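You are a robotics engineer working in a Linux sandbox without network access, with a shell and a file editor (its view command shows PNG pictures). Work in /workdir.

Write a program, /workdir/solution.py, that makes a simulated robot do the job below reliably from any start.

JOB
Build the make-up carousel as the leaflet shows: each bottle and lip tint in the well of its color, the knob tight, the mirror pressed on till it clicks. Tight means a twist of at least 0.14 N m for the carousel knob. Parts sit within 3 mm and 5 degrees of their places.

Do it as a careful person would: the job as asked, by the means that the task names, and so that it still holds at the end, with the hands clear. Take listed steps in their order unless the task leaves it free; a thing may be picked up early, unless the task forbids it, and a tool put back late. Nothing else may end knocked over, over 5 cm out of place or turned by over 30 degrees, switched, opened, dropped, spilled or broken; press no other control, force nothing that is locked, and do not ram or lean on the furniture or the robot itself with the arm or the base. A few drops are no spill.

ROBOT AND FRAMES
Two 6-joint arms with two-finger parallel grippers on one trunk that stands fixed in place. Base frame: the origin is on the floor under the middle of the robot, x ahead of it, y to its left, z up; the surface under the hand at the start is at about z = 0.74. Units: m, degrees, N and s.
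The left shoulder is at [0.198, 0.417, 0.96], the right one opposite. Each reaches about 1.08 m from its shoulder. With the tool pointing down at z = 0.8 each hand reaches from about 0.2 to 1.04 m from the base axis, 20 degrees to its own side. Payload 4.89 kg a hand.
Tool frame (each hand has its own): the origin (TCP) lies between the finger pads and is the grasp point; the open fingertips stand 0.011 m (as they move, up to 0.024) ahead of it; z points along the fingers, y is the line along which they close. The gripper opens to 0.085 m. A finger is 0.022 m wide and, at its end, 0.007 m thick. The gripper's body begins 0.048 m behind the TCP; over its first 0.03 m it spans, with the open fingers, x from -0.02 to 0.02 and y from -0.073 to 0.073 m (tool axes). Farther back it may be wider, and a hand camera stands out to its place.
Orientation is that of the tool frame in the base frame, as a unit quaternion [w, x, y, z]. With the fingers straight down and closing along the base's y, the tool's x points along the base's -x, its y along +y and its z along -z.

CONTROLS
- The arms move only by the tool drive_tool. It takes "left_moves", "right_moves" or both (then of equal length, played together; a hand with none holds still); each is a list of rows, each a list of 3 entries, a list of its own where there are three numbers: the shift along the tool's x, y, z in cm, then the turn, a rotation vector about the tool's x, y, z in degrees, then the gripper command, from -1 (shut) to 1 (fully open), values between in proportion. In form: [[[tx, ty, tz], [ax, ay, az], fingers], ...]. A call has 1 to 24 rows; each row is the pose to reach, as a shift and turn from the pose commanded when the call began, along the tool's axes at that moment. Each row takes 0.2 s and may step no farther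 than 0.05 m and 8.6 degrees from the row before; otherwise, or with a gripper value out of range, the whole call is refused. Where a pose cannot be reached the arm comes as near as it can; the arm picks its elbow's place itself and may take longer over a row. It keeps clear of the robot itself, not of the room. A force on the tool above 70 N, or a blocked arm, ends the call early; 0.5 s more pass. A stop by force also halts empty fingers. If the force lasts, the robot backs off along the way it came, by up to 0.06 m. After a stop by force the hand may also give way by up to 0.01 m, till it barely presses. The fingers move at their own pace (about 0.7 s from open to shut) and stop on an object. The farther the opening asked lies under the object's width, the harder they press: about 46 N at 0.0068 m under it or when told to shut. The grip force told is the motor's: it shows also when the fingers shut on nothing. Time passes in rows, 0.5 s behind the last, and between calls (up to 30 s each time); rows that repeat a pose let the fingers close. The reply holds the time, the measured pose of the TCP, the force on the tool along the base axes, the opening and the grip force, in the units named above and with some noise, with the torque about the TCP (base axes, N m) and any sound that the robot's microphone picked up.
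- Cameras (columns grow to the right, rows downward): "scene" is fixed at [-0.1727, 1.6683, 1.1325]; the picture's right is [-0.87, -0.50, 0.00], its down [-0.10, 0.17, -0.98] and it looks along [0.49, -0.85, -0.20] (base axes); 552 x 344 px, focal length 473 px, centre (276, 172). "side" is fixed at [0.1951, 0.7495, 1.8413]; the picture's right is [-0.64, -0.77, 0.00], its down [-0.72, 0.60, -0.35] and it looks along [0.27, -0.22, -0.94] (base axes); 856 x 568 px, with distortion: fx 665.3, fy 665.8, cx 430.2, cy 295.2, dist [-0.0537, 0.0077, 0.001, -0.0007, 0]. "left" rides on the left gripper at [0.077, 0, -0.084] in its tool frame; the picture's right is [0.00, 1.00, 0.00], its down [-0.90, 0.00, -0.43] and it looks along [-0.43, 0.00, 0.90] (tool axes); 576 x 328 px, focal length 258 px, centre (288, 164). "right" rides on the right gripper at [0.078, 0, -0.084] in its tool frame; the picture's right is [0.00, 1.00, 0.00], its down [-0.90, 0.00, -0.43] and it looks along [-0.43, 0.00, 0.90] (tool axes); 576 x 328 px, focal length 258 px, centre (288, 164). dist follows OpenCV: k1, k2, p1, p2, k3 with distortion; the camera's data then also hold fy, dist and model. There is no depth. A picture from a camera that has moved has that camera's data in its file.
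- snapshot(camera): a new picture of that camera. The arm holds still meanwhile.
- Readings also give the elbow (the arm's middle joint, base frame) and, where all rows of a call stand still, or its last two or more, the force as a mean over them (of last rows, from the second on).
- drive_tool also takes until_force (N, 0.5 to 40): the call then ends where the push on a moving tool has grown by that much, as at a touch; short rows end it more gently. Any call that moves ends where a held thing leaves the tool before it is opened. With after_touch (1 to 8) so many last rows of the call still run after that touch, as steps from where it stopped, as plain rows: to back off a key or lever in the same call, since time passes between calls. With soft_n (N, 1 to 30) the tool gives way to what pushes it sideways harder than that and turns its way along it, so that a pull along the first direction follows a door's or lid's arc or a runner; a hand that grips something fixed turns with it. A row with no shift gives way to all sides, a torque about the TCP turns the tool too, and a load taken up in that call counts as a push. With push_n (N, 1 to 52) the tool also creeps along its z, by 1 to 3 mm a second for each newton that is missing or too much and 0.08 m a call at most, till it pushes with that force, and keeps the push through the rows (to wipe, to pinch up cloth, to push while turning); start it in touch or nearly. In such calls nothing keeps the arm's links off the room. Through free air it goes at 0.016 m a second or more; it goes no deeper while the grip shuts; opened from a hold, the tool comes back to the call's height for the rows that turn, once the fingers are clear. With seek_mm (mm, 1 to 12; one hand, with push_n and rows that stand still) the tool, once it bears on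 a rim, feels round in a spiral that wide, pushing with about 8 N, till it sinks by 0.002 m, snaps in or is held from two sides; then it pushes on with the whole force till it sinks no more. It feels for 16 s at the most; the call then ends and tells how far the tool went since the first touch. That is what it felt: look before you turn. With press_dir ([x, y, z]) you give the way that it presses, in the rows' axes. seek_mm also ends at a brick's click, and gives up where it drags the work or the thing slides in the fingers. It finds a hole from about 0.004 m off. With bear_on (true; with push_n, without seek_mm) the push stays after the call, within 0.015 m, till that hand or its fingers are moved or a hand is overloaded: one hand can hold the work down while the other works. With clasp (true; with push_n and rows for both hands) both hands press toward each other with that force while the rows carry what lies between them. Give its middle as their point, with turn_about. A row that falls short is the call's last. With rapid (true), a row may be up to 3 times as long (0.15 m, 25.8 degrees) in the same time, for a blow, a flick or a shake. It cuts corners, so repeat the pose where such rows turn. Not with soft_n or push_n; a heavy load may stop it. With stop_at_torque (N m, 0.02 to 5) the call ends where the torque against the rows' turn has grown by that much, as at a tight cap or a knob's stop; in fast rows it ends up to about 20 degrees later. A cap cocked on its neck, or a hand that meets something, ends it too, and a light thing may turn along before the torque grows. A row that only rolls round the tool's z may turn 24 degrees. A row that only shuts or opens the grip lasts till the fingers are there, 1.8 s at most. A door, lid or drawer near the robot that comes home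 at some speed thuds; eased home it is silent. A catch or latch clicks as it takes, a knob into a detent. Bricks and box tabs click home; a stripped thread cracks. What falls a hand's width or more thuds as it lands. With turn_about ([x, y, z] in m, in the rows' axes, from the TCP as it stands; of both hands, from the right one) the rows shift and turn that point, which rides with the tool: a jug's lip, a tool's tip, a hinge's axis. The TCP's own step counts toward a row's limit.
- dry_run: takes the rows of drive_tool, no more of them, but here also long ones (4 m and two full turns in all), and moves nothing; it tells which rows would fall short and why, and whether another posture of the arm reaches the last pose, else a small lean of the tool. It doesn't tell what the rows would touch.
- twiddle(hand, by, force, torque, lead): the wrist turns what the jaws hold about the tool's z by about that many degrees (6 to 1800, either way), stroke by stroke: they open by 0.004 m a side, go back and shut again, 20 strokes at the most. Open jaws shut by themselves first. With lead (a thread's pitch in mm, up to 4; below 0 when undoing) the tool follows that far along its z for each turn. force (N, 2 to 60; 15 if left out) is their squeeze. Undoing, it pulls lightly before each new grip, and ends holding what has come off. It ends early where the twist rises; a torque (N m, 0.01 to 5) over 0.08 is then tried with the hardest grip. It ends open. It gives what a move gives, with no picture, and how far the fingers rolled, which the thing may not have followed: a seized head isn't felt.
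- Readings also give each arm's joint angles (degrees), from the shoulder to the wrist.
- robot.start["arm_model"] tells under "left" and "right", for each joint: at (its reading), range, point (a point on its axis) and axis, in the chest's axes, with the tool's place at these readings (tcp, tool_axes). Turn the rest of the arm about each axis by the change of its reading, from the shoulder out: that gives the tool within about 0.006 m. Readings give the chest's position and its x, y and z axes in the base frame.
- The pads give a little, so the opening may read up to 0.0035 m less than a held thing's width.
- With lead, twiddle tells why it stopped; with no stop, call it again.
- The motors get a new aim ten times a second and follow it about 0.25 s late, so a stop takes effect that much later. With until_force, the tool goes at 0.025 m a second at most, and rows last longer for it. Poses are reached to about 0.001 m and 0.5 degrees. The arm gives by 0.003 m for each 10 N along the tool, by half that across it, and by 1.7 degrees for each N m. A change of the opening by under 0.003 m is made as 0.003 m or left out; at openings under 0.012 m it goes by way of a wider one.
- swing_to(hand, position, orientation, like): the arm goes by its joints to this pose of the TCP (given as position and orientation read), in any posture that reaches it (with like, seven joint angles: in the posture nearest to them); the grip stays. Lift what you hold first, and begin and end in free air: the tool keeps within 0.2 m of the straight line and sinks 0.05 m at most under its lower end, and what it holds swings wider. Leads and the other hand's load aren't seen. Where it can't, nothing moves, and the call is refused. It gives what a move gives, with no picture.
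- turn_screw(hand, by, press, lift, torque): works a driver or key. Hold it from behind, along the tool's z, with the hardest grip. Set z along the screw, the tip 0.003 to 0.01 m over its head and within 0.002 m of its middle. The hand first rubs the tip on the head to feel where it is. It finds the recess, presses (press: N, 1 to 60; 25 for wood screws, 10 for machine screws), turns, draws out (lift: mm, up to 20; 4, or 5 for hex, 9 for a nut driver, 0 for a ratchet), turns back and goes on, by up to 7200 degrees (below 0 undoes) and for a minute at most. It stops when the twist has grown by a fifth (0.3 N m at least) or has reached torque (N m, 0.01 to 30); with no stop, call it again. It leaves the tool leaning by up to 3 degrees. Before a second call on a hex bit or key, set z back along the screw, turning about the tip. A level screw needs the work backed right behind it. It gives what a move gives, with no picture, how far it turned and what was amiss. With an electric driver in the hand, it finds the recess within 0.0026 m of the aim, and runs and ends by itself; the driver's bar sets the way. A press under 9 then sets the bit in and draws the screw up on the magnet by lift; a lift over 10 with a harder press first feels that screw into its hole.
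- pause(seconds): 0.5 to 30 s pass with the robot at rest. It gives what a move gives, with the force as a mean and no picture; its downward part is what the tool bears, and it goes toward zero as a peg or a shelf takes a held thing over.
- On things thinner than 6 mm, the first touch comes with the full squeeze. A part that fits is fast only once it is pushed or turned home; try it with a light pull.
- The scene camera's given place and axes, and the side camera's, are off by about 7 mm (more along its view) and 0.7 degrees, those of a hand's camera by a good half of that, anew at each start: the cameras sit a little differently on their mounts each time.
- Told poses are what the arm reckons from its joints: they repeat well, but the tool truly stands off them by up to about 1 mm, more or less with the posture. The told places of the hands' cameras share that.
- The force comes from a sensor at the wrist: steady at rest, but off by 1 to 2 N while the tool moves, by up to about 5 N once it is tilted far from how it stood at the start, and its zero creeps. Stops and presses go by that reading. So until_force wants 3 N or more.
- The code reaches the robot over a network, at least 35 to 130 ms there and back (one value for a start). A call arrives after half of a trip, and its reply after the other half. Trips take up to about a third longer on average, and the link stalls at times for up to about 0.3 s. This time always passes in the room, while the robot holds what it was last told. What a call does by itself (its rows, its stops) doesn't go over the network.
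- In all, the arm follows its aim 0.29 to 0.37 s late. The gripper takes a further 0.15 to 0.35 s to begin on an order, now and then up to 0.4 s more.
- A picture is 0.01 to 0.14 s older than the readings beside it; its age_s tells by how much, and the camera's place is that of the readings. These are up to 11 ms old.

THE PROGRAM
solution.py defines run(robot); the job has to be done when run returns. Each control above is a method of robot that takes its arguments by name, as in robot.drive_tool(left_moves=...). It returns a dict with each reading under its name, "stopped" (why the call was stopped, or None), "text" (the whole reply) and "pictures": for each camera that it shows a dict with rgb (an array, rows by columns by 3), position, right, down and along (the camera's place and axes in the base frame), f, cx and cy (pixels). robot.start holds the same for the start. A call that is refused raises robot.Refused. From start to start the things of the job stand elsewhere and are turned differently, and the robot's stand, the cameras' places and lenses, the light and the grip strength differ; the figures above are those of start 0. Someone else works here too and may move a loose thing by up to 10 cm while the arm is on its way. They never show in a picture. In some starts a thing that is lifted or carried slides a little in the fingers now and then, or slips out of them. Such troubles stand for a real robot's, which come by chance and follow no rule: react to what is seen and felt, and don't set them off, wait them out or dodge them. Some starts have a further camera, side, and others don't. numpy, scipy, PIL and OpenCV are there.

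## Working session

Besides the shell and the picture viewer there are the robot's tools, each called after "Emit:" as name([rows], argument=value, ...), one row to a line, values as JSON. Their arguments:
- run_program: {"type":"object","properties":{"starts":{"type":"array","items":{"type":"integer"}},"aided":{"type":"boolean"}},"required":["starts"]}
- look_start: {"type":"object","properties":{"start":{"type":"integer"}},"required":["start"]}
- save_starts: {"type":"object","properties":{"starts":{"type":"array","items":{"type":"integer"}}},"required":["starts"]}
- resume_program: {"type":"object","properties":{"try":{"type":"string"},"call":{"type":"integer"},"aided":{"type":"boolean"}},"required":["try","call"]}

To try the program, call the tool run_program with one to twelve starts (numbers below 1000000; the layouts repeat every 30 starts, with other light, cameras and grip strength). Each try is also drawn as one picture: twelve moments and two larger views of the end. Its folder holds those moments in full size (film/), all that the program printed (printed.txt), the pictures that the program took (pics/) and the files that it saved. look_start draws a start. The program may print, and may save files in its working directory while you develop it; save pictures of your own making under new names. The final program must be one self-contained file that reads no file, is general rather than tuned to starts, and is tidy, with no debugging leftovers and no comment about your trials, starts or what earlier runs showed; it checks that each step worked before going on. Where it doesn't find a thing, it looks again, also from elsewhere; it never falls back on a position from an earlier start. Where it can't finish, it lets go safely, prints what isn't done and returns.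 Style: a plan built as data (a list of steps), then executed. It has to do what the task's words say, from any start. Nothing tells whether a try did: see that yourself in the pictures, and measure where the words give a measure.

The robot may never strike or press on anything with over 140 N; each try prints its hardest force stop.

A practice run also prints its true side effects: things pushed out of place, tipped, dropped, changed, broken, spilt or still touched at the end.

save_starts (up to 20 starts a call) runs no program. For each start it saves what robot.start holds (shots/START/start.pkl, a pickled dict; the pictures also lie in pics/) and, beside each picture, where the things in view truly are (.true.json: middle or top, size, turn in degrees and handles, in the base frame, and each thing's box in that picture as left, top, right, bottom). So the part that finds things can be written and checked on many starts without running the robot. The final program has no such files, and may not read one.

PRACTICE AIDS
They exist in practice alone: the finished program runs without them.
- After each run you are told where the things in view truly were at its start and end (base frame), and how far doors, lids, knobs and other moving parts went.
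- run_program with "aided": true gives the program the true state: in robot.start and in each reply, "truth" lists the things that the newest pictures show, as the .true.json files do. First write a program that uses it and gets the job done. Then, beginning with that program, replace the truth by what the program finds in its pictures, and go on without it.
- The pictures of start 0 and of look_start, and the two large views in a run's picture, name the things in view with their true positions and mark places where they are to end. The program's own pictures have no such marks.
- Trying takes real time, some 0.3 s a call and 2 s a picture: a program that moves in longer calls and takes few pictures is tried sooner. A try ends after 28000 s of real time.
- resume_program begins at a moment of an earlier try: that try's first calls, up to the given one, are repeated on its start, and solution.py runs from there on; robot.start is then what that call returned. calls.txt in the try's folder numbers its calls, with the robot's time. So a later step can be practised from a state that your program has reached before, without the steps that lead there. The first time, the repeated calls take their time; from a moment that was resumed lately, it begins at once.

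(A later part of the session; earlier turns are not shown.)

Emit:
run_program(starts=[130,131,132,133,134,135,136,137,138,139], aided=true)

```text
start 130: the program ran to its end; ended at 1639 s after 1038 calls; force stops 0; side effects: none; picture: runs/046_start130/film.png
truly, at the start (base frame, m): carousel foot middle [0.774, 0.16, 0.829], turned -135.0 degrees; turntable bearing middle [0.733, 0.41, 0.751], turned -58.0 degrees; large carousel tier middle [1.01, 0.4, 0.765], turned 45.0 degrees; carousel divider middle [0.509, -0.064, 0.773], turned -135.0 degrees; carousel divider middle [0.535, -0.089, 0.773], turned -135.0 degrees; carousel divider middle [0.56, -0.115, 0.773], turned -135.0 degrees; carousel divider middle [0.585, -0.14, 0.773], turned -135.0 degrees; red nail lacquer middle [0.598, 0.173, 0.779], turned -87.0 degrees; teal nail lacquer middle [0.787, 0.445, 0.779], turned -4.0 degrees; yellow nail lacquer middle [0.493, 0.135, 0.779], turned -163.0 degrees; blue nail lacquer middle [0.878, 0.456, 0.779], turned -13.0 degrees; carousel spacer middle [0.632, 0.357, 0.752], turned 39.0 degrees; small carousel tier middle [0.622, -0.022, 0.767], turned 47.0 degrees; pink lip tint middle [0.631, 0.129, 0.781], turned 152.0 degrees; orange lip tint middle [0.663, 0.072, 0.781], turned -10.0 degrees; purple lip tint middle [0.624, 0.279, 0.781], turned 169.0 degrees
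truly, at the end (base frame, m): carousel foot middle [0.769, 0.156, 0.829], turned -143.0 degrees; turntable bearing middle [0.769, 0.156, 0.772], turned -65.0 degrees; large carousel tier middle [0.769, 0.155, 0.794], turned 41.0 degrees; carousel divider middle [0.812, 0.192, 0.807], turned 41.0 degrees; carousel divider middle [0.733, 0.198, 0.807], turned 131.0 degrees; carousel divider middle [0.726, 0.118, 0.807], turned -139.0 degrees; carousel divider middle [0.807, 0.112, 0.807], turned 130.0 degrees; red nail lacquer middle [0.774, 0.219, 0.813], turned -107.0 degrees; teal nail lacquer middle [0.704, 0.16, 0.813], turned -38.0 degrees; yellow nail lacquer middle [0.764, 0.09, 0.813], turned 177.0 degrees; blue nail lacquer middle [0.834, 0.151, 0.813], turned -47.0 degrees; carousel spacer middle [0.769, 0.156, 0.834], turned -46.0 degrees; small carousel tier middle [0.769, 0.155, 0.876], turned 42.0 degrees; pink lip tint middle [0.797, 0.181, 0.895], turned -166.0 degrees; orange lip tint middle [0.744, 0.184, 0.895], turned -30.0 degrees; purple lip tint middle [0.741, 0.13, 0.895], turned -165.0 degrees
19 CPs ['Trying again: the divider does not go in.', 'Trying again: the carousel is no longer where it was.']

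start 131: the program ran to its end; ended at 1421 s after 874 calls; force stops 0; side effects: none; picture: runs/046_start131/film.png
truly, at the start (base frame, m): carousel foot middle [0.754, -0.062, 0.829], turned -135.0 degrees; turntable bearing middle [0.697, 0.141, 0.752], turned -2.0 degrees; large carousel tier middle [0.962, 0.111, 0.765], turned -141.0 degrees; carousel divider middle [0.489, -0.285, 0.773], turned -135.0 degrees; carousel divider middle [0.514, -0.31, 0.773], turned -135.0 degrees; carousel divider middle [0.539, -0.336, 0.773], turned -135.0 degrees; carousel divider middle [0.565, -0.361, 0.773], turned -135.0 degrees; red nail lacquer middle [0.519, -0.022, 0.779], turned -131.0 degrees; teal nail lacquer middle [0.772, 0.23, 0.779], turned -9.0 degrees; yellow nail lacquer middle [0.567, -0.081, 0.779], turned 100.0 degrees; blue nail lacquer middle [0.881, 0.221, 0.779], turned -43.0 degrees; carousel spacer middle [0.622, -0.128, 0.771], turned -97.0 degrees; small carousel tier middle [0.661, -0.225, 0.767], turned -135.0 degrees; pink lip tint middle [0.648, 0.045, 0.781], turned -146.0 degrees; orange lip tint middle [0.58, 0.044, 0.781], turned 50.0 degrees; purple lip tint middle [0.464, -0.14, 0.781], turned -61.0 degrees
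truly, at the end (base frame, m): carousel foot middle [0.754, -0.063, 0.829], turned -135.0 degrees; turntable bearing middle [0.753, -0.062, 0.772], turned 9.0 degrees; large carousel tier middle [0.754, -0.063, 0.794], turned -135.0 degrees; carousel divider middle [0.714, -0.103, 0.807], turned 45.0 degrees; carousel divider middle [0.794, -0.103, 0.807], turned -45.0 degrees; carousel divider middle [0.794, -0.022, 0.807], turned -135.0 degrees; carousel divider middle [0.714, -0.023, 0.807], turned 135.0 degrees; red nail lacquer middle [0.755, -0.128, 0.813], turned -146.0 degrees; teal nail lacquer middle [0.819, -0.063, 0.813], turned -42.0 degrees; yellow nail lacquer middle [0.754, 0.002, 0.813], turned 102.0 degrees; blue nail lacquer middle [0.689, -0.063, 0.813], turned -74.0 degrees; carousel spacer middle [0.753, -0.062, 0.834], turned -68.0 degrees; small carousel tier middle [0.753, -0.062, 0.876], turned -135.0 degrees; pink lip tint middle [0.726, -0.089, 0.895], turned -100.0 degrees; orange lip tint middle [0.781, -0.09, 0.895], turned 49.0 degrees; purple lip tint middle [0.781, -0.036, 0.895], turned 29.0 degrees
19 CPs []

start 132: the program ran to its end; ended at 1352 s after 851 calls; force stops 0; side effects: none; picture: runs/046_start132/film.png
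truly, at the start (base frame, m): carousel foot middle [0.774, -0.052, 0.829], turned -135.0 degrees; turntable bearing middle [0.804, 0.146, 0.752], turned -61.0 degrees; large carousel tier middle [0.95, 0.103, 0.765], turned -135.0 degrees; carousel divider middle [0.509, -0.276, 0.773], turned -135.0 degrees; carousel divider middle [0.535, -0.301, 0.773], turned -135.0 degrees; carousel divider middle [0.56, -0.327, 0.773], turned -135.0 degrees; carousel divider middle [0.585, -0.352, 0.773], turned -135.0 degrees; red nail lacquer middle [0.676, 0.132, 0.779], turned 28.0 degrees; teal nail lacquer middle [0.798, 0.226, 0.779], turned -130.0 degrees; yellow nail lacquer middle [0.428, -0.117, 0.779], turned 23.0 degrees; blue nail lacquer middle [0.923, 0.259, 0.779], turned 89.0 degrees; carousel spacer middle [0.629, -0.098, 0.771], turned -135.0 degrees; small carousel tier middle [0.663, -0.256, 0.767], turned -148.0 degrees; pink lip tint middle [0.513, -0.064, 0.781], turned 108.0 degrees; orange lip tint middle [0.541, -0.011, 0.781], turned -108.0 degrees; purple lip tint middle [0.6, -0.057, 0.781], turned 61.0 degrees
truly, at the end (base frame, m): carousel foot middle [0.773, -0.053, 0.829], turned -135.0 degrees; turntable bearing middle [0.773, -0.053, 0.772], turned -61.0 degrees; large carousel tier middle [0.773, -0.052, 0.794], turned -136.0 degrees; carousel divider middle [0.732, -0.092, 0.807], turned 44.0 degrees; carousel divider middle [0.813, -0.094, 0.807], turned -46.0 degrees; carousel divider middle [0.814, -0.013, 0.807], turned -136.0 degrees; carousel divider middle [0.734, -0.011, 0.807], turned 135.0 degrees; red nail lacquer middle [0.772, -0.117, 0.813], turned -2.0 degrees; teal nail lacquer middle [0.839, -0.054, 0.813],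 turned -162.0 degrees; yellow nail lacquer middle [0.775, 0.012, 0.813], turned 39.0 degrees; blue nail lacquer middle [0.709, -0.052, 0.813], turned 57.0 degrees; carousel spacer middle [0.773, -0.053, 0.834], turned 152.0 degrees; small carousel tier middle [0.774, -0.052, 0.876], turned -136.0 degrees; pink lip tint middle [0.747, -0.079, 0.895], turned -162.0 degrees; orange lip tint middle [0.8, -0.079, 0.895], turned -106.0 degrees; purple lip tint middle [0.8, -0.026, 0.895], turned 121.0 degrees
19 CPs []

start 133: the program ran to its end; ended at 1380 s after 870 calls; force stops 0; side effects: none; picture: runs/046_start133/film.png
truly, at the start (base frame, m): carousel foot middle [0.849, 0.113, 0.829], turned 112.0 degrees; turntable bearing middle [0.786, 0.28, 0.752], turned -102.0 degrees; large carousel tier middle [1.021, 0.245, 0.765], turned -135.0 degrees; carousel divider middle [0.58, -0.134, 0.773], turned -135.0 degrees; carousel divider middle [0.605, -0.16, 0.773], turned -135.0 degrees; carousel divider middle [0.631, -0.185, 0.773], turned -135.0 degrees; carousel divider middle [0.656, -0.211, 0.773], turned -135.0 degrees; red nail lacquer middle [0.707, 0.202, 0.779], turned -72.0 degrees; teal nail lacquer middle [0.957, 0.452, 0.779], turned -74.0 degrees; yellow nail lacquer middle [0.717, 0.037, 0.779], turned -5.0 degrees; blue nail lacquer middle [0.993, 0.398, 0.779], turned -167.0 degrees; carousel spacer middle [0.52, 0.045, 0.771], turned -107.0 degrees; small carousel tier middle [0.752, -0.074, 0.767], turned -135.0 degrees; pink lip tint middle [0.49, -0.016, 0.781], turned 98.0 degrees; orange lip tint middle [0.593, 0.03, 0.781], turned 131.0 degrees; purple lip tint middle [0.759, 0.22, 0.781], turned 101.0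 degrees
truly, at the end (base frame, m): carousel foot middle [0.848, 0.113, 0.829], turned 112.0 degrees; turntable bearing middle [0.848, 0.113, 0.772], turned -57.0 degrees; large carousel tier middle [0.848, 0.113, 0.794], turned -135.0 degrees; carousel divider middle [0.808, 0.072, 0.807], turned -135.0 degrees; carousel divider middle [0.889, 0.072, 0.807], turned 135.0 degrees; carousel divider middle [0.888, 0.153, 0.807], turned 45.0 degrees; carousel divider middle [0.808, 0.152, 0.807], turned 135.0 degrees; red nail lacquer middle [0.849, 0.048, 0.813], turned -102.0 degrees; teal nail lacquer middle [0.913, 0.113, 0.813], turned -103.0 degrees; yellow nail lacquer middle [0.848, 0.177, 0.813], turned -19.0 degrees; blue nail lacquer middle [0.783, 0.112, 0.813], turned 178.0 degrees; carousel spacer middle [0.848, 0.113, 0.834], turned -76.0 degrees; small carousel tier middle [0.848, 0.113, 0.876], turned -136.0 degrees; pink lip tint middle [0.822, 0.087, 0.895], turned 157.0 degrees; orange lip tint middle [0.874, 0.086, 0.895], turned 132.0 degrees; purple lip tint middle [0.875, 0.139, 0.895], turned 131.0 degrees
19 CPs ['Trying again: the divider is no longer where it was.']

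start 134: the program ran to its end; ended at 1328 s after 841 calls; force stops 0; side effects: none; picture: runs/046_start134/film.png
truly, at the start (base frame, m): carousel foot middle [0.774, 0.089, 0.829], turned -135.0 degrees; turntable bearing middle [0.733, 0.296, 0.752], turned -174.0 degrees; large carousel tier middle [0.95, 0.245, 0.765], turned -135.0 degrees; carousel divider middle [0.509, -0.134, 0.773], turned -135.0 degrees; carousel divider middle [0.535, -0.16, 0.773], turned -135.0 degrees; carousel divider middle [0.56, -0.185, 0.773], turned -135.0 degrees; carousel divider middle [0.585, -0.211, 0.773], turned -135.0 degrees; red nail lacquer middle [0.566, 0.143, 0.779], turned 126.0 degrees; teal nail lacquer middle [0.894, 0.444, 0.779], turned 97.0 degrees; yellow nail lacquer middle [0.512, 0.017, 0.779], turned 103.0 degrees; blue nail lacquer middle [0.921, 0.393, 0.779], turned -67.0 degrees; carousel spacer middle [0.544, -0.042, 0.771], turned 145.0 degrees; small carousel tier middle [0.682, -0.074, 0.767], turned -135.0 degrees; pink lip tint middle [0.687, 0.224, 0.781], turned 179.0 degrees; orange lip tint middle [0.489, 0.069, 0.781], turned -170.0 degrees; purple lip tint middle [0.619, 0.202, 0.781], turned -131.0 degrees
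truly, at the end (base frame, m): carousel foot middle [0.773, 0.089, 0.829], turned -135.0 degrees; turntable bearing middle [0.773, 0.089, 0.772], turned 141.0 degrees; large carousel tier middle [0.774, 0.089, 0.794], turned -136.0 degrees; carousel divider middle [0.732, 0.05, 0.807], turned -136.0 degrees; carousel divider middle [0.813, 0.049, 0.807], turned 134.0 degrees; carousel divider middle [0.815, 0.129, 0.807], turned 44.0 degrees; carousel divider middle [0.735, 0.131, 0.807], turned 134.0 degrees; red nail lacquer middle [0.772, 0.024, 0.813], turned 109.0 degrees; teal nail lacquer middle [0.839, 0.087, 0.813], turned 65.0 degrees; yellow nail lacquer middle [0.775, 0.155, 0.813], turned 101.0 degrees; blue nail lacquer middle [0.708, 0.091, 0.813], turned -90.0 degrees; carousel spacer middle [0.773, 0.089, 0.834], turned -39.0 degrees; small carousel tier middle [0.774, 0.089, 0.876], turned -137.0 degrees; pink lip tint middle [0.747, 0.062, 0.895], turned -153.0 degrees; orange lip tint middle [0.8, 0.061, 0.895], turned 173.0 degrees; purple lip tint middle [0.801, 0.115, 0.895], turned -88.0 degrees
19 CPs ['Trying again: the spacer has slipped out of the fingers.']

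start 135: the program ran to its end; ended at 1489 s after 913 calls; force stops 0; side effects: none; picture: runs/046_start135/film.png
truly, at the start (base frame, m): carousel foot middle [0.844, -0.052, 0.829], turned -135.0 degrees; turntable bearing middle [0.811, 0.155, 0.752], turned 31.0 degrees; large carousel tier middle [1.021, 0.103, 0.765], turned -135.0 degrees; carousel divider middle [0.58, -0.276, 0.773], turned -135.0 degrees; carousel divider middle [0.605, -0.301, 0.773], turned -135.0 degrees; carousel divider middle [0.631, -0.327, 0.773], turned -135.0 degrees; carousel divider middle [0.656, -0.352, 0.773], turned -135.0 degrees; red nail lacquer middle [0.646, -0.045, 0.779], turned -135.0 degrees; teal nail lacquer middle [0.911, 0.175, 0.779], turned -56.0 degrees; yellow nail lacquer middle [0.569, -0.101, 0.779], turned -175.0 degrees; blue nail lacquer middle [0.96, 0.281, 0.779], turned 104.0 degrees; carousel spacer middle [0.626, -0.19, 0.771], turned 171.0 degrees; small carousel tier middle [0.767, -0.204, 0.767], turned -142.0 degrees; pink lip tint middle [0.626, -0.108, 0.781], turned 88.0 degrees; orange lip tint middle [0.743, 0.008, 0.781], turned 158.0 degrees; purple lip tint middle [0.665, -0.007, 0.781], turned -64.0 degrees
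truly, at the end (base frame, m): carousel foot middle [0.842, -0.053, 0.829], turned -135.0 degrees; turntable bearing middle [0.842, -0.053, 0.772], turned -7.0 degrees; large carousel tier middle [0.842, -0.053, 0.794], turned -135.0 degrees; carousel divider middle [0.801, -0.093, 0.807], turned 45.0 degrees; carousel divider middle [0.881, -0.093, 0.807], turned -45.0 degrees; carousel divider middle [0.881, -0.013, 0.807], turned -135.0 degrees; carousel divider middle [0.801, -0.013, 0.807], turned 135.0 degrees; red nail lacquer middle [0.841, -0.118, 0.813], turned -166.0 degrees; teal nail lacquer middle [0.906, -0.052, 0.813], turned -69.0 degrees; yellow nail lacquer middle [0.841, 0.012, 0.813], turned -161.0 degrees; blue nail lacquer middle [0.776, -0.054, 0.813], turned 74.0 degrees; carousel spacer middle [0.842, -0.053, 0.834], turned -159.0 degrees; small carousel tier middle [0.842, -0.053, 0.876], turned -133.0 degrees; pink lip tint middle [0.815, -0.081, 0.895], turned 135.0 degrees; orange lip tint middle [0.869, -0.079, 0.895], turned 144.0 degrees; purple lip tint middle [0.867, -0.025, 0.895], turned -18.0 degrees
19 CPs ['Trying again: the spacer is no longer where it was.']

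start 136: the program ran to its end; ended at 1417 s after 853 calls; force stops 0; side effects: none; picture: runs/046_start136/film.png
truly, at the start (base frame, m): carousel foot middle [0.434, 0.56, 0.829], turned -90.0 degrees; turntable bearing middle [0.216, 0.611, 0.749], turned 83.0 degrees; large carousel tier middle [0.449, 0.795, 0.765], turned -90.0 degrees; carousel divider middle [0.405, 0.215, 0.773], turned -90.0 degrees; carousel divider middle [0.441, 0.215, 0.773], turned -90.0 degrees; carousel divider middle [0.477, 0.215, 0.773], turned -90.0 degrees; carousel divider middle [0.513, 0.215, 0.773], turned -90.0 degrees; red nail lacquer middle [0.386, 0.29, 0.779], turned 123.0 degrees; teal nail lacquer middle [0.29, 0.736, 0.779], turned -52.0 degrees; yellow nail lacquer middle [0.339, 0.416, 0.779], turned -171.0 degrees; blue nail lacquer middle [0.302, 0.861, 0.779], turned 28.0 degrees; carousel spacer middle [0.275, 0.434, 0.771], turned 18.0 degrees; small carousel tier middle [0.475, 0.397, 0.767], turned 21.0 degrees; pink lip tint middle [0.251, 0.386, 0.781], turned 0.0 degrees; orange lip tint middle [0.284, 0.63, 0.781], turned -90.0 degrees; purple lip tint middle [0.295, 0.575, 0.781], turned -38.0 degrees
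truly, at the end (base frame, m): carousel foot middle [0.434, 0.56, 0.829], turned -90.0 degrees; turntable bearing middle [0.434, 0.56, 0.772], turned 114.0 degrees; large carousel tier middle [0.434, 0.56, 0.794], turned -89.0 degrees; carousel divider middle [0.435, 0.503, 0.807], turned 90.0 degrees; carousel divider middle [0.492, 0.56, 0.807], turned -179.0 degrees; carousel divider middle [0.434, 0.617, 0.807], turned -89.0 degrees; carousel divider middle [0.377, 0.559, 0.807], turned 1.0 degrees; red nail lacquer middle [0.481, 0.514, 0.813], turned 139.0 degrees; teal nail lacquer middle [0.479, 0.607, 0.813], turned -97.0 degrees; yellow nail lacquer middle [0.388, 0.606, 0.813], turned -139.0 degrees; blue nail lacquer middle [0.388, 0.514, 0.813], turned -1.0 degrees; carousel spacer middle [0.434, 0.56, 0.834], turned 158.0 degrees; small carousel tier middle [0.435, 0.56, 0.876], turned -90.0 degrees; pink lip tint middle [0.434, 0.522, 0.895], turned -60.0 degrees; orange lip tint middle [0.473, 0.56, 0.895], turned -150.0 degrees; purple lip tint middle [0.434, 0.598, 0.895], turned -53.0 degrees
19 CPs []

start 137: the program ran to its end; ended at 1324 s after 810 calls; force stops 0; side effects: none; picture: runs/046_start137/film.png
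truly, at the start (base frame, m): carousel foot middle [0.844, 0.089, 0.829], turned -135.0 degrees; turntable bearing middle [0.738, 0.27, 0.752], turned -157.0 degrees; large carousel tier middle [1.021, 0.245, 0.765], turned -135.0 degrees; carousel divider middle [0.58, -0.134, 0.773], turned -135.0 degrees; carousel divider middle [0.605, -0.16, 0.773], turned -135.0 degrees; carousel divider middle [0.631, -0.185, 0.773], turned -135.0 degrees; carousel divider middle [0.656, -0.211, 0.773], turned -135.0 degrees; red nail lacquer middle [0.689, 0.069, 0.779], turned 31.0 degrees; teal nail lacquer middle [0.973, 0.453, 0.779], turned 32.0 degrees; yellow nail lacquer middle [0.687, 0.206, 0.779], turned -69.0 degrees; blue nail lacquer middle [0.944, 0.401, 0.779], turned 149.0 degrees; carousel spacer middle [0.618, -0.042, 0.771], turned -168.0 degrees; small carousel tier middle [0.752, -0.074, 0.767], turned -135.0 degrees; pink lip tint middle [0.53, 0.071, 0.773], turned -51.0 degrees; orange lip tint middle [0.71, 0.021, 0.781], turned -123.0 degrees; purple lip tint middle [0.571, 0.088, 0.781], turned 25.0 degrees
truly, at the end (base frame, m): carousel foot middle [0.844, 0.089, 0.829], turned -135.0 degrees; turntable bearing middle [0.844, 0.089, 0.772], turned 98.0 degrees; large carousel tier middle [0.844, 0.089, 0.794], turned -134.0 degrees; carousel divider middle [0.804, 0.048, 0.807], turned -134.0 degrees; carousel divider middle [0.884, 0.05, 0.807], turned 135.0 degrees; carousel divider middle [0.883, 0.13, 0.807], turned 46.0 degrees; carousel divider middle [0.803, 0.129, 0.807], turned 136.0 degrees; red nail lacquer middle [0.844, 0.024, 0.813], turned 2.0 degrees; teal nail lacquer middle [0.908, 0.09, 0.813], turned 18.0 degrees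; yellow nail lacquer middle [0.843, 0.153, 0.813], turned -99.0 degrees; blue nail lacquer middle [0.779, 0.088, 0.813], turned 135.0 degrees; carousel spacer middle [0.844, 0.089, 0.834], turned -138.0 degrees; small carousel tier middle [0.844, 0.089, 0.876], turned -135.0 degrees; pink lip tint middle [0.817, 0.062, 0.895], turned -5.0 degrees; orange lip tint middle [0.871, 0.063, 0.895], turned -136.0 degrees; purple lip tint middle [0.87, 0.116, 0.895], turned 71.0 degrees
19 CPs []

start 138: the program ran to its end; ended at 1376 s after 835 calls; force stops 0; side effects: none; picture: runs/046_start138/film.png
truly, at the start (base frame, m): carousel foot middle [0.434, 0.61, 0.829], turned -90.0 degrees; turntable bearing middle [0.259, 0.484, 0.752], turned -164.0 degrees; large carousel tier middle [0.449, 0.845, 0.765], turned -90.0 degrees; carousel divider middle [0.405, 0.265, 0.773], turned -90.0 degrees; carousel divider middle [0.441, 0.265, 0.773], turned -90.0 degrees; carousel divider middle [0.477, 0.265, 0.773], turned -90.0 degrees; carousel divider middle [0.513, 0.265, 0.773], turned -90.0 degrees; red nail lacquer middle [0.346, 0.472, 0.779], turned -121.0 degrees; teal nail lacquer middle [0.271, 0.848, 0.779], turned -26.0 degrees; yellow nail lacquer middle [0.239, 0.564, 0.779], turned -14.0 degrees; blue nail lacquer middle [0.317, 0.959, 0.779], turned 24.0 degrees; carousel spacer middle [0.375, 0.353, 0.771], turned 168.0 degrees; small carousel tier middle [0.484, 0.43, 0.767], turned -90.0 degrees; pink lip tint middle [0.292, 0.595, 0.781], turned 41.0 degrees; orange lip tint middle [0.253, 0.749, 0.781], turned 25.0 degrees; purple lip tint middle [0.319, 0.53, 0.781], turned -105.0 degrees
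truly, at the end (base frame, m): carousel foot middle [0.434, 0.61, 0.829], turned -90.0 degrees; turntable bearing middle [0.434, 0.61, 0.772], turned -134.0 degrees; large carousel tier middle [0.434, 0.61, 0.794], turned -89.0 degrees; carousel divider middle [0.434, 0.553, 0.807], turned 91.0 degrees; carousel divider middle [0.491, 0.611, 0.807], turned -179.0 degrees; carousel divider middle [0.432, 0.667, 0.807], turned -89.0 degrees; carousel divider middle [0.377, 0.609, 0.807], turned 1.0 degrees; red nail lacquer middle [0.48, 0.565, 0.813], turned -106.0 degrees; teal nail lacquer middle [0.479, 0.657, 0.813], turned -70.0 degrees; yellow nail lacquer middle [0.387, 0.655, 0.813], turned 3.0 degrees; blue nail lacquer middle [0.389, 0.564, 0.813], turned -6.0 degrees; carousel spacer middle [0.434, 0.61, 0.834], turned 122.0 degrees; small carousel tier middle [0.434, 0.61, 0.876], turned -90.0 degrees; pink lip tint middle [0.434, 0.572, 0.895], turned 71.0 degrees; orange lip tint middle [0.472, 0.61, 0.895], turned -34.0 degrees; purple lip tint middle [0.434, 0.648, 0.895], turned -104.0 degrees
19 CPs []

start 139: the program ran to its end; ended at 1444 s after 859 calls; force stops 0; side effects: none; picture: runs/046_start139/film.png
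truly, at the start (base frame, m): carousel foot middle [0.774, 0.089, 0.829], turned -135.0 degrees; turntable bearing middle [0.737, 0.33, 0.752], turned 78.0 degrees; large carousel tier middle [0.95, 0.245, 0.765], turned -135.0 degrees; carousel divider middle [0.509, -0.134, 0.773], turned -135.0 degrees; carousel divider middle [0.535, -0.16, 0.773], turned -135.0 degrees; carousel divider middle [0.56, -0.185, 0.773], turned -135.0 degrees; carousel divider middle [0.585, -0.211, 0.773], turned -135.0 degrees; red nail lacquer middle [0.546, 0.102, 0.779], turned -96.0 degrees; teal nail lacquer middle [0.818, 0.36, 0.779], turned 158.0 degrees; yellow nail lacquer middle [0.416, -0.021, 0.779], turned -57.0 degrees; blue nail lacquer middle [0.908, 0.386, 0.779], turned 70.0 degrees; carousel spacer middle [0.546, -0.058, 0.771], turned 47.0 degrees; small carousel tier middle [0.648, -0.113, 0.767], turned -20.0 degrees; pink lip tint middle [0.443, 0.011, 0.781], turned -79.0 degrees; orange lip tint middle [0.745, 0.232, 0.781], turned -124.0 degrees; purple lip tint middle [0.635, 0.123, 0.781], turned 174.0 degrees
truly, at the end (base frame, m): carousel foot middle [0.772, 0.09, 0.829], turned -135.0 degrees; turntable bearing middle [0.772, 0.09, 0.772], turned 62.0 degrees; large carousel tier middle [0.772, 0.09, 0.794], turned -136.0 degrees; carousel divider middle [0.731, 0.05, 0.807], turned -135.0 degrees; carousel divider middle [0.811, 0.049, 0.807], turned 134.0 degrees; carousel divider middle [0.812, 0.129, 0.807], turned 45.0 degrees; carousel divider middle [0.732, 0.13, 0.807], turned 135.0 degrees; red nail lacquer middle [0.771, 0.025, 0.813], turned -112.0 degrees; teal nail lacquer middle [0.837, 0.089, 0.813], turned 142.0 degrees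; yellow nail lacquer middle [0.772, 0.155, 0.813], turned -87.0 degrees; blue nail lacquer middle [0.707, 0.091, 0.813], turned 56.0 degrees; carousel spacer middle [0.772, 0.09, 0.834], turned 66.0 degrees; small carousel tier middle [0.772, 0.09, 0.876], turned -136.0 degrees; pink lip tint middle [0.745, 0.064, 0.895], turned -20.0 degrees; orange lip tint middle [0.799, 0.062, 0.895], turned -155.0 degrees; purple lip tint middle [0.799, 0.115, 0.895], turned -142.0 degrees
19 CPs ['Trying again: the fingers have missed the large tier.']
```

```bash
cd /workdir; for r in 130 131 132 133 134 135 136 137 138 139; do echo "$r $(./lg 046_start$r | grep -E 'tight|built|Stopping|END' | cut -c1-50 | tr '\n' ' ')"; done; ./lg 046_start130 150 | sed -n '/^CP 2 /,/^CP 6/p' | grep -vE '^MB|^#.*\| $' | sed 's/ w=[0-9.]*//; s/ divider//; s/load /L /; s/ tw=.*//; s/ uf.* F=/ /; s/host large tier/h/; s/> lower //; s/ left=.*//; s/: TOUCH//' | tr '\n' ';' | cut -c1-7000
```

```text
130 > The knob is tight at 0.24 N m. > The carousel is built,and the mirror has clicked 
131 > The knob is tight at 0.24 N m. > The carousel is built,and the mirror has clicked 
132 > The knob is tight at 0.24 N m. > The carousel is built,and the mirror has clicked 
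133 > The knob is tight at 0.23 N m. > The carousel is built,and the mirror has clicked 
134 > The knob is tight at 0.24 N m. > The carousel is built,and the mirror has clicked 
135 > The knob is tight at 0.23 N m. > The carousel is built,and the mirror has clicked 
136 > The knob is tight at 0.27 N m. > The carousel is built,and the mirror has clicked 
137 > The knob is tight at 0.21 N m. > The carousel is built,and the mirror has clicked 
138 > The knob is tight at 0.23 N m. > The carousel is built,and the mirror has clicked 
139 > The knob is tight at 0.22 N m. > The carousel is built,and the mirror has clicked 
CP 2 call 164 t=258 cpu=126 pic=43;take #166 left c4 lean 8 world 7/8 tip [0,0,23.0] gap 6;seen 0.81 [0.2,-0.17,-0.06] [-0.1,0,-0.4] t0;seen 0.78 [0.01,0.06,0.02] [0,0,0.1] t0;L p48 0.82 [0.02,-0.1,0.02] [0,0,0] w4.1 TRUE [-1.0,0,0] t0/0;L p49 0.76 [0.01,-0.19,0.03] [0.1,0,0.6] w4.1 TRUE [1.0,-1.0,1.0] t0/0;h 0.89 [0.06,-0.53,0.16] [0,0,0];h=15.7;L p50 0.78 [0.02,0.01,0.03] [0,0,0.2] w4.1 TRUE [0,0,0] t0/0;h 0.86 [-0.08,0.12,0.05] [0,0,0];#186 [-0.2,0.5,1.4] | r 18;h=-0.7;h 0.87 [-0.06,0.03,0.11] [0,0,-0.3];> seated 0.66 [0.3,0.2,-0.6] t0.0 drop 0 clicks 0;CP 3 call 194 t=306 cpu=137 pic=53;take #197 left c2 lean 7 world 7/7 tip [0,0,23.0] gap 6;seen 0.81 [0.4,0.02,-0.35] [-0.1,0,-0.4] t0;seen 0.77 [0.01,-0.03,0] [0,0,0] t0;L p58 0.78 [0,-0.09,0] [0,0,0.1] w4.1 TRUE [0,0,1.0] t0/0;L p59 0.71 [-0.01,0.02,-0.03] [0.1,0,0.5] w4.1 TRUE [1.0,0,0] t0/0;h 0.9 [-0.01,-0.32,-0.13] [0,0,0];h=15.1;L p60 0.85 [-0.02,0.13,-0.03] [-0.1,0,-0.8] w4.1 TRUE [0,0,0] t0/0;h 0.88 [-0.05,-0.02,-0.21] [0,0,0];#217 [-1.0,1.3,0.6] | r 18;h=-0.8;h 0.86 [-0.02,0.27,0.28] [0,0,0];> seated 0.6 [0.7,-0.5,-1.2] t0.0 drop 0 clicks 0;CP 4 call 225 t=354 cpu=145 pic=63;take #227 left c3 lean 7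 world 7/7 tip [0,0,23.0] gap 6;seen 0.81 [-0.12,-0.16,0.11] [-0.1,0,-0.3] t0;seen 0.78 [0.04,0.04,0] [0,0,0.1] t0;L p68 0.74 [0.02,-0.05,0.02] [0,0,0] w4.1 TRUE [0,0,1.0] t0/0;L p69 0.78 [-0.01,0.11,-0.02] [-0.1,0,-0.6] w4.1 TRUE [0,0,0] t1/0;h 0.83 [-0.04,-0.14,-0.36] [0,0,0];h=14.7;L p70 0.82 [0,0.44,-0.01] [-0.1,0,-0.6] w4.1 TRUE [0,0,1.0] t1/0;h 0.81 [0.05,0,0.11] [0,0,0];#246 [-0.6,0.5,0.2] | r 10;h=7.4;#249 [-0.9,0.4,1.1] | r 18;h=10.9;> gauge [-0.05,0,-0.4] [0,0,0];L p71 0.77 [0.01,0.05,0.01] [-0.1,0,-0.4] w4.1 TRUE [0,-1.0,1.0] t0/0;h 0.81 [0.08,-0.58,-0.01] [0,0,0.1];#253 [-0.9,0.9,1.4] | r 9;h=8.1;#256 [-0.8,0.3,1.2] | r 18;h=11.0;> gauge [-0.04,0,-0.31] [0,0,0];L p72 0.79 [0.01,0.01,0.01] [0,0,0] w4.1 TRUE [0,0,0] t0/0;h 0.8 [0.02,0.01,0.1] [0,0,0.1];#260 [-0.4,0.7,1.3] | r 8;h=8.8;#263 [-0.7,0.7,1.3] | r 18;h=11.5;> gauge [0.02,0,0.18] [0,0,0];L p73 0.76 [0.01,0.01,0.01] [0,0,0] w4.1 TRUE [1.0,0,1.0] t0/0;h 0.81 [-0.31,-0.05,0.02] [0,0,-0.2];#267 [-0.5,0.8,1.2] | r 8;h=9.0;#270 [-0.8,0.6,1.2] | r 18;h=11.3;> gauge [0,0,-0.03] [0,0,0];L p74 0.75 [0.01,0,0.01] [0,0,0] w4.1 TRUE [0,-1.0,1.0] t0/0;h 0.81 [-0.11,-0.21,-0.06] [0,0,-0.4];#274 [-0.8,1.2,1.5] | r 9;h=9.1;#277 [-0.1,0.9,1.3] | r 18;h=11.1;> gauge [-0.02,0,-0.18] [0,0,0];L p75 0.75 [0.01,0,0.01] [0,0,0] w4.1 TRUE [0,0,0] t0/0;h 0.81 [0.04,0.01,0.1] [-0.1,0,-0.5];#281 [-0.6,1.0,1.2] | r 8;h=9.7;#284 [-0.6,0.5,1.5] | r 18;h=11.7;> gauge [0.05,0,0.38] [0,0,0];L p76 0.79 [0,0,0] [0,0,0.1] w4.1 TRUE [0,-1.0,1.0] t0/0;h 0.8 [-0.31,0.15,0.14] [0,0,-0.3];#288 [-0.6,0.8,1.8] | r 9;h=8.2;#291 [-0.9,0.2,1.3] | r 18;h=11.3;> gauge [0,0,0] [0,0,0];L p77 0.78 [0,0,0.01] [0,0,0] w4.1 TRUE [0,-1.0,1.0] t0/0;h 0.82 [-0.03,-0.08,-0.27] [0,0,0.1];#295 [-1.0,1.4,0.9] | r 9;h=8.7;#298 [-0.7,0.6,1.5] | r 18;h=10.9;> gauge [-0.05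,0,-0.37] [0,0,0];L p78 0.73 [0.68,-0.04,-0.05] [0,0.9,0.1] w4.1 TRUE [0,-1.0,0] t0/1;h 0.8 [0.29,-0.14,0.2] [-0.1,0,-0.5];#302 [-0.6,0.3,0.3] | r 9;h=8.9;#305 [-0.8,0.8,1.1] | r 18;h=11.1;> gauge [-0.03,0,-0.17] [0,0,0];L p79 0.77 [0,0.03,0] [0,0,-0.1] w4.1 TRUE [1.0,-1.0,0] t1/0;h 0.8 [-0.14,0.26,0.05] [0,0,-0.2];#309 [-0.9,1.0,1.7] | r 8;h=8.9;#312 [-0.5,0.5,1.0] | r 18;h=11.3;> gauge [0,0,0.02] [0,0,0];L p80 0.74 [0,-0.01,0] [0,0,0] w4.1 TRUE [1.0,-1.0,0] t1/0;h 0.81 [0.07,-0.22,0.23] [-0.1,0,-0.4];#316 [-0.9,1.0,0.8] | r 7;h=9.7;#319 [-0.6,0.7,1.6] | r 17;h=11.6;> gauge [0.05,0,0.34] [0,0,0];L p81 0.74 [-0.1,0.03,0.01] [0,-0.1,-0.1] w4.1 TRUE [1.0,-1.0,0] t1/0;h 0.78 [-0.12,0.09,-0.24] [-0.1,0,-0.7];#323 [-0.7,0.5,1.9] | r 10;h=8.0;#326 [-0.9,0.4,1.8] | r 18;h=11.1;> gauge [-0.04,0,-0.24] [0,0,0];L p82 0.76 [0,0.01,0] [0,0,0] w4.1 TRUE [0,0,1.0] t1/0;h 0.81 [-0.38,0.04,0] [0,0,-0.1];#330 [-0.3,1.2,0.8] | r 8;h=9.2;#333 [0.2,0.9,1.1] | r 18;h=11.1;> gauge [-0.02,0,-0.16] [0,0,0];L p83 0.71 [0,0.01,0] [0,0,-0.1] w4.1 TRUE [1.0,0,0] t1/0;h 0.78 [0.18,0,-0.23] [-0.1,0,-0.4];#337 [-0.7,0.6,1.1] | r 8;h=9.5;#340 [-0.6,0.8,1.2] | r 18;h=11.0;> gauge [-0.04,0,-0.29] [0,0,0];L p84 0.73 [0.01,-0.03,0] [0,0,0.1] w4.1 TRUE [0,0,0] t1/0;h 0.78 [0.04,0,0.16] [0,0,0];#344 [-0.5,1.0,1.1] | r 9;h=8.6;#347 [-0.6,1.2,1.6] | r 18;h=11.7;> gauge [0.05,0,0.36] [0,0,0];L p85 0.75 [0.6,-0.02,-0.05] [0.3,0.7,-0.1] w4.1 TRUE [1.0,0,1.0] t1/1;h 0.79 [-0.31,0.19,0.11] [-0.1,0,-0.5];> Trying again: the does not go in.;#353 [-0.7,0.2,0.7] | r 8;#354 [-0.7,0.3,0.8] | r 4;take #370 left c3 lean 7 world 8/8 tip [0,0,23.0] gap 6;seen 0.80 [-0.14,-0.03,0.89] [0,0,-0.3] t0;seen 0.79 [0.02,0,0.03] [0,0,0] t0;L p93 0.81 [0.01,-0.05,0.01] [0,0,0] w4.1 TRUE [1.0,-1.0,1.0] t0/0;L p94 0.81 [-0.01,0.23,-0.01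] [-0.1,0,-0.9] w4.1 TRUE [1.0,0,0] t1/0;h 0.86 [0.15,0.09,-0.21] [0,0,-0.1];h=15.0;L p95 0.84 [-0.02,0.28,-0.03] [0,0,-0.2] w4.1 TRUE [0,0,1.0] t0/0;h 0.84 [-0.02,-0.08,0.01] [0,0,0];#389 [-1.0,1.5,-0.8] | r 10;h=7.5;#392 [-0.2,0.3,1.5] | r 18;h=11.0;> gauge [-0.04,0,-0.34] [0,0,0];L p96 0.79 [0.01,0.04,0.01] [0,0,-0.3] w4.1 TRUE [0,-1.0,0] t0/0;h 0.81 [0.31,-0.4,0.09] [0.1,0,0.4];#396 [-1.4,1.2,-0.2] | r 14;h=2.7;h 0.82 [-0.12,0.14,-0.08] [0,0,0.2];> seated 0.64 [0.3,0.8,-0.6] t0.0 drop 2.7 clicks 0;CP 5 call 404 t=644 cpu=181 pic=99;take #406 left c3 lean -7 world 7/7 tip [-4.0,0,23.0] gap 6;seen 0.82 [0.23,-0.19,-0.49] [0,0,0] t0;seen 0.82 [0.02,0.04,0.02] [0,0,0.1] t0;L p104 0.87 [0.01,-0.03,-0.02] [0,0,0] w4.1 TRUE [1.0,0,1.0] t0/0;L p105 0.67 [-0.01,0.03,0] [0,0,-0.1] w4.1 TRUE [1.0,0,0] t0/0;h 0.83 [0.25,-0.19,0.55] [0,0,0];h=15.4;L p106 0.74 [-0.01,0.03,0] [0,0,-0.3] w4.1 TRUE [0,0,1.0] t0/0;h 0.79 [-0.02,0.01,-0.01] [0,0,0];#426 [0,0.3,1.6] | r 19;h=-0.6;h 0.82 [-0.14,0,-0.1] [0,0,0];h 0.81 [0.09,0.19,0.07] [0,0,0];> seated 0.59 [0.4,-0.3,-0.4] t0.0 drop 0 clicks 0;CP 6 call 443 t=701 cpu=194 pic=112 red bottle;
```

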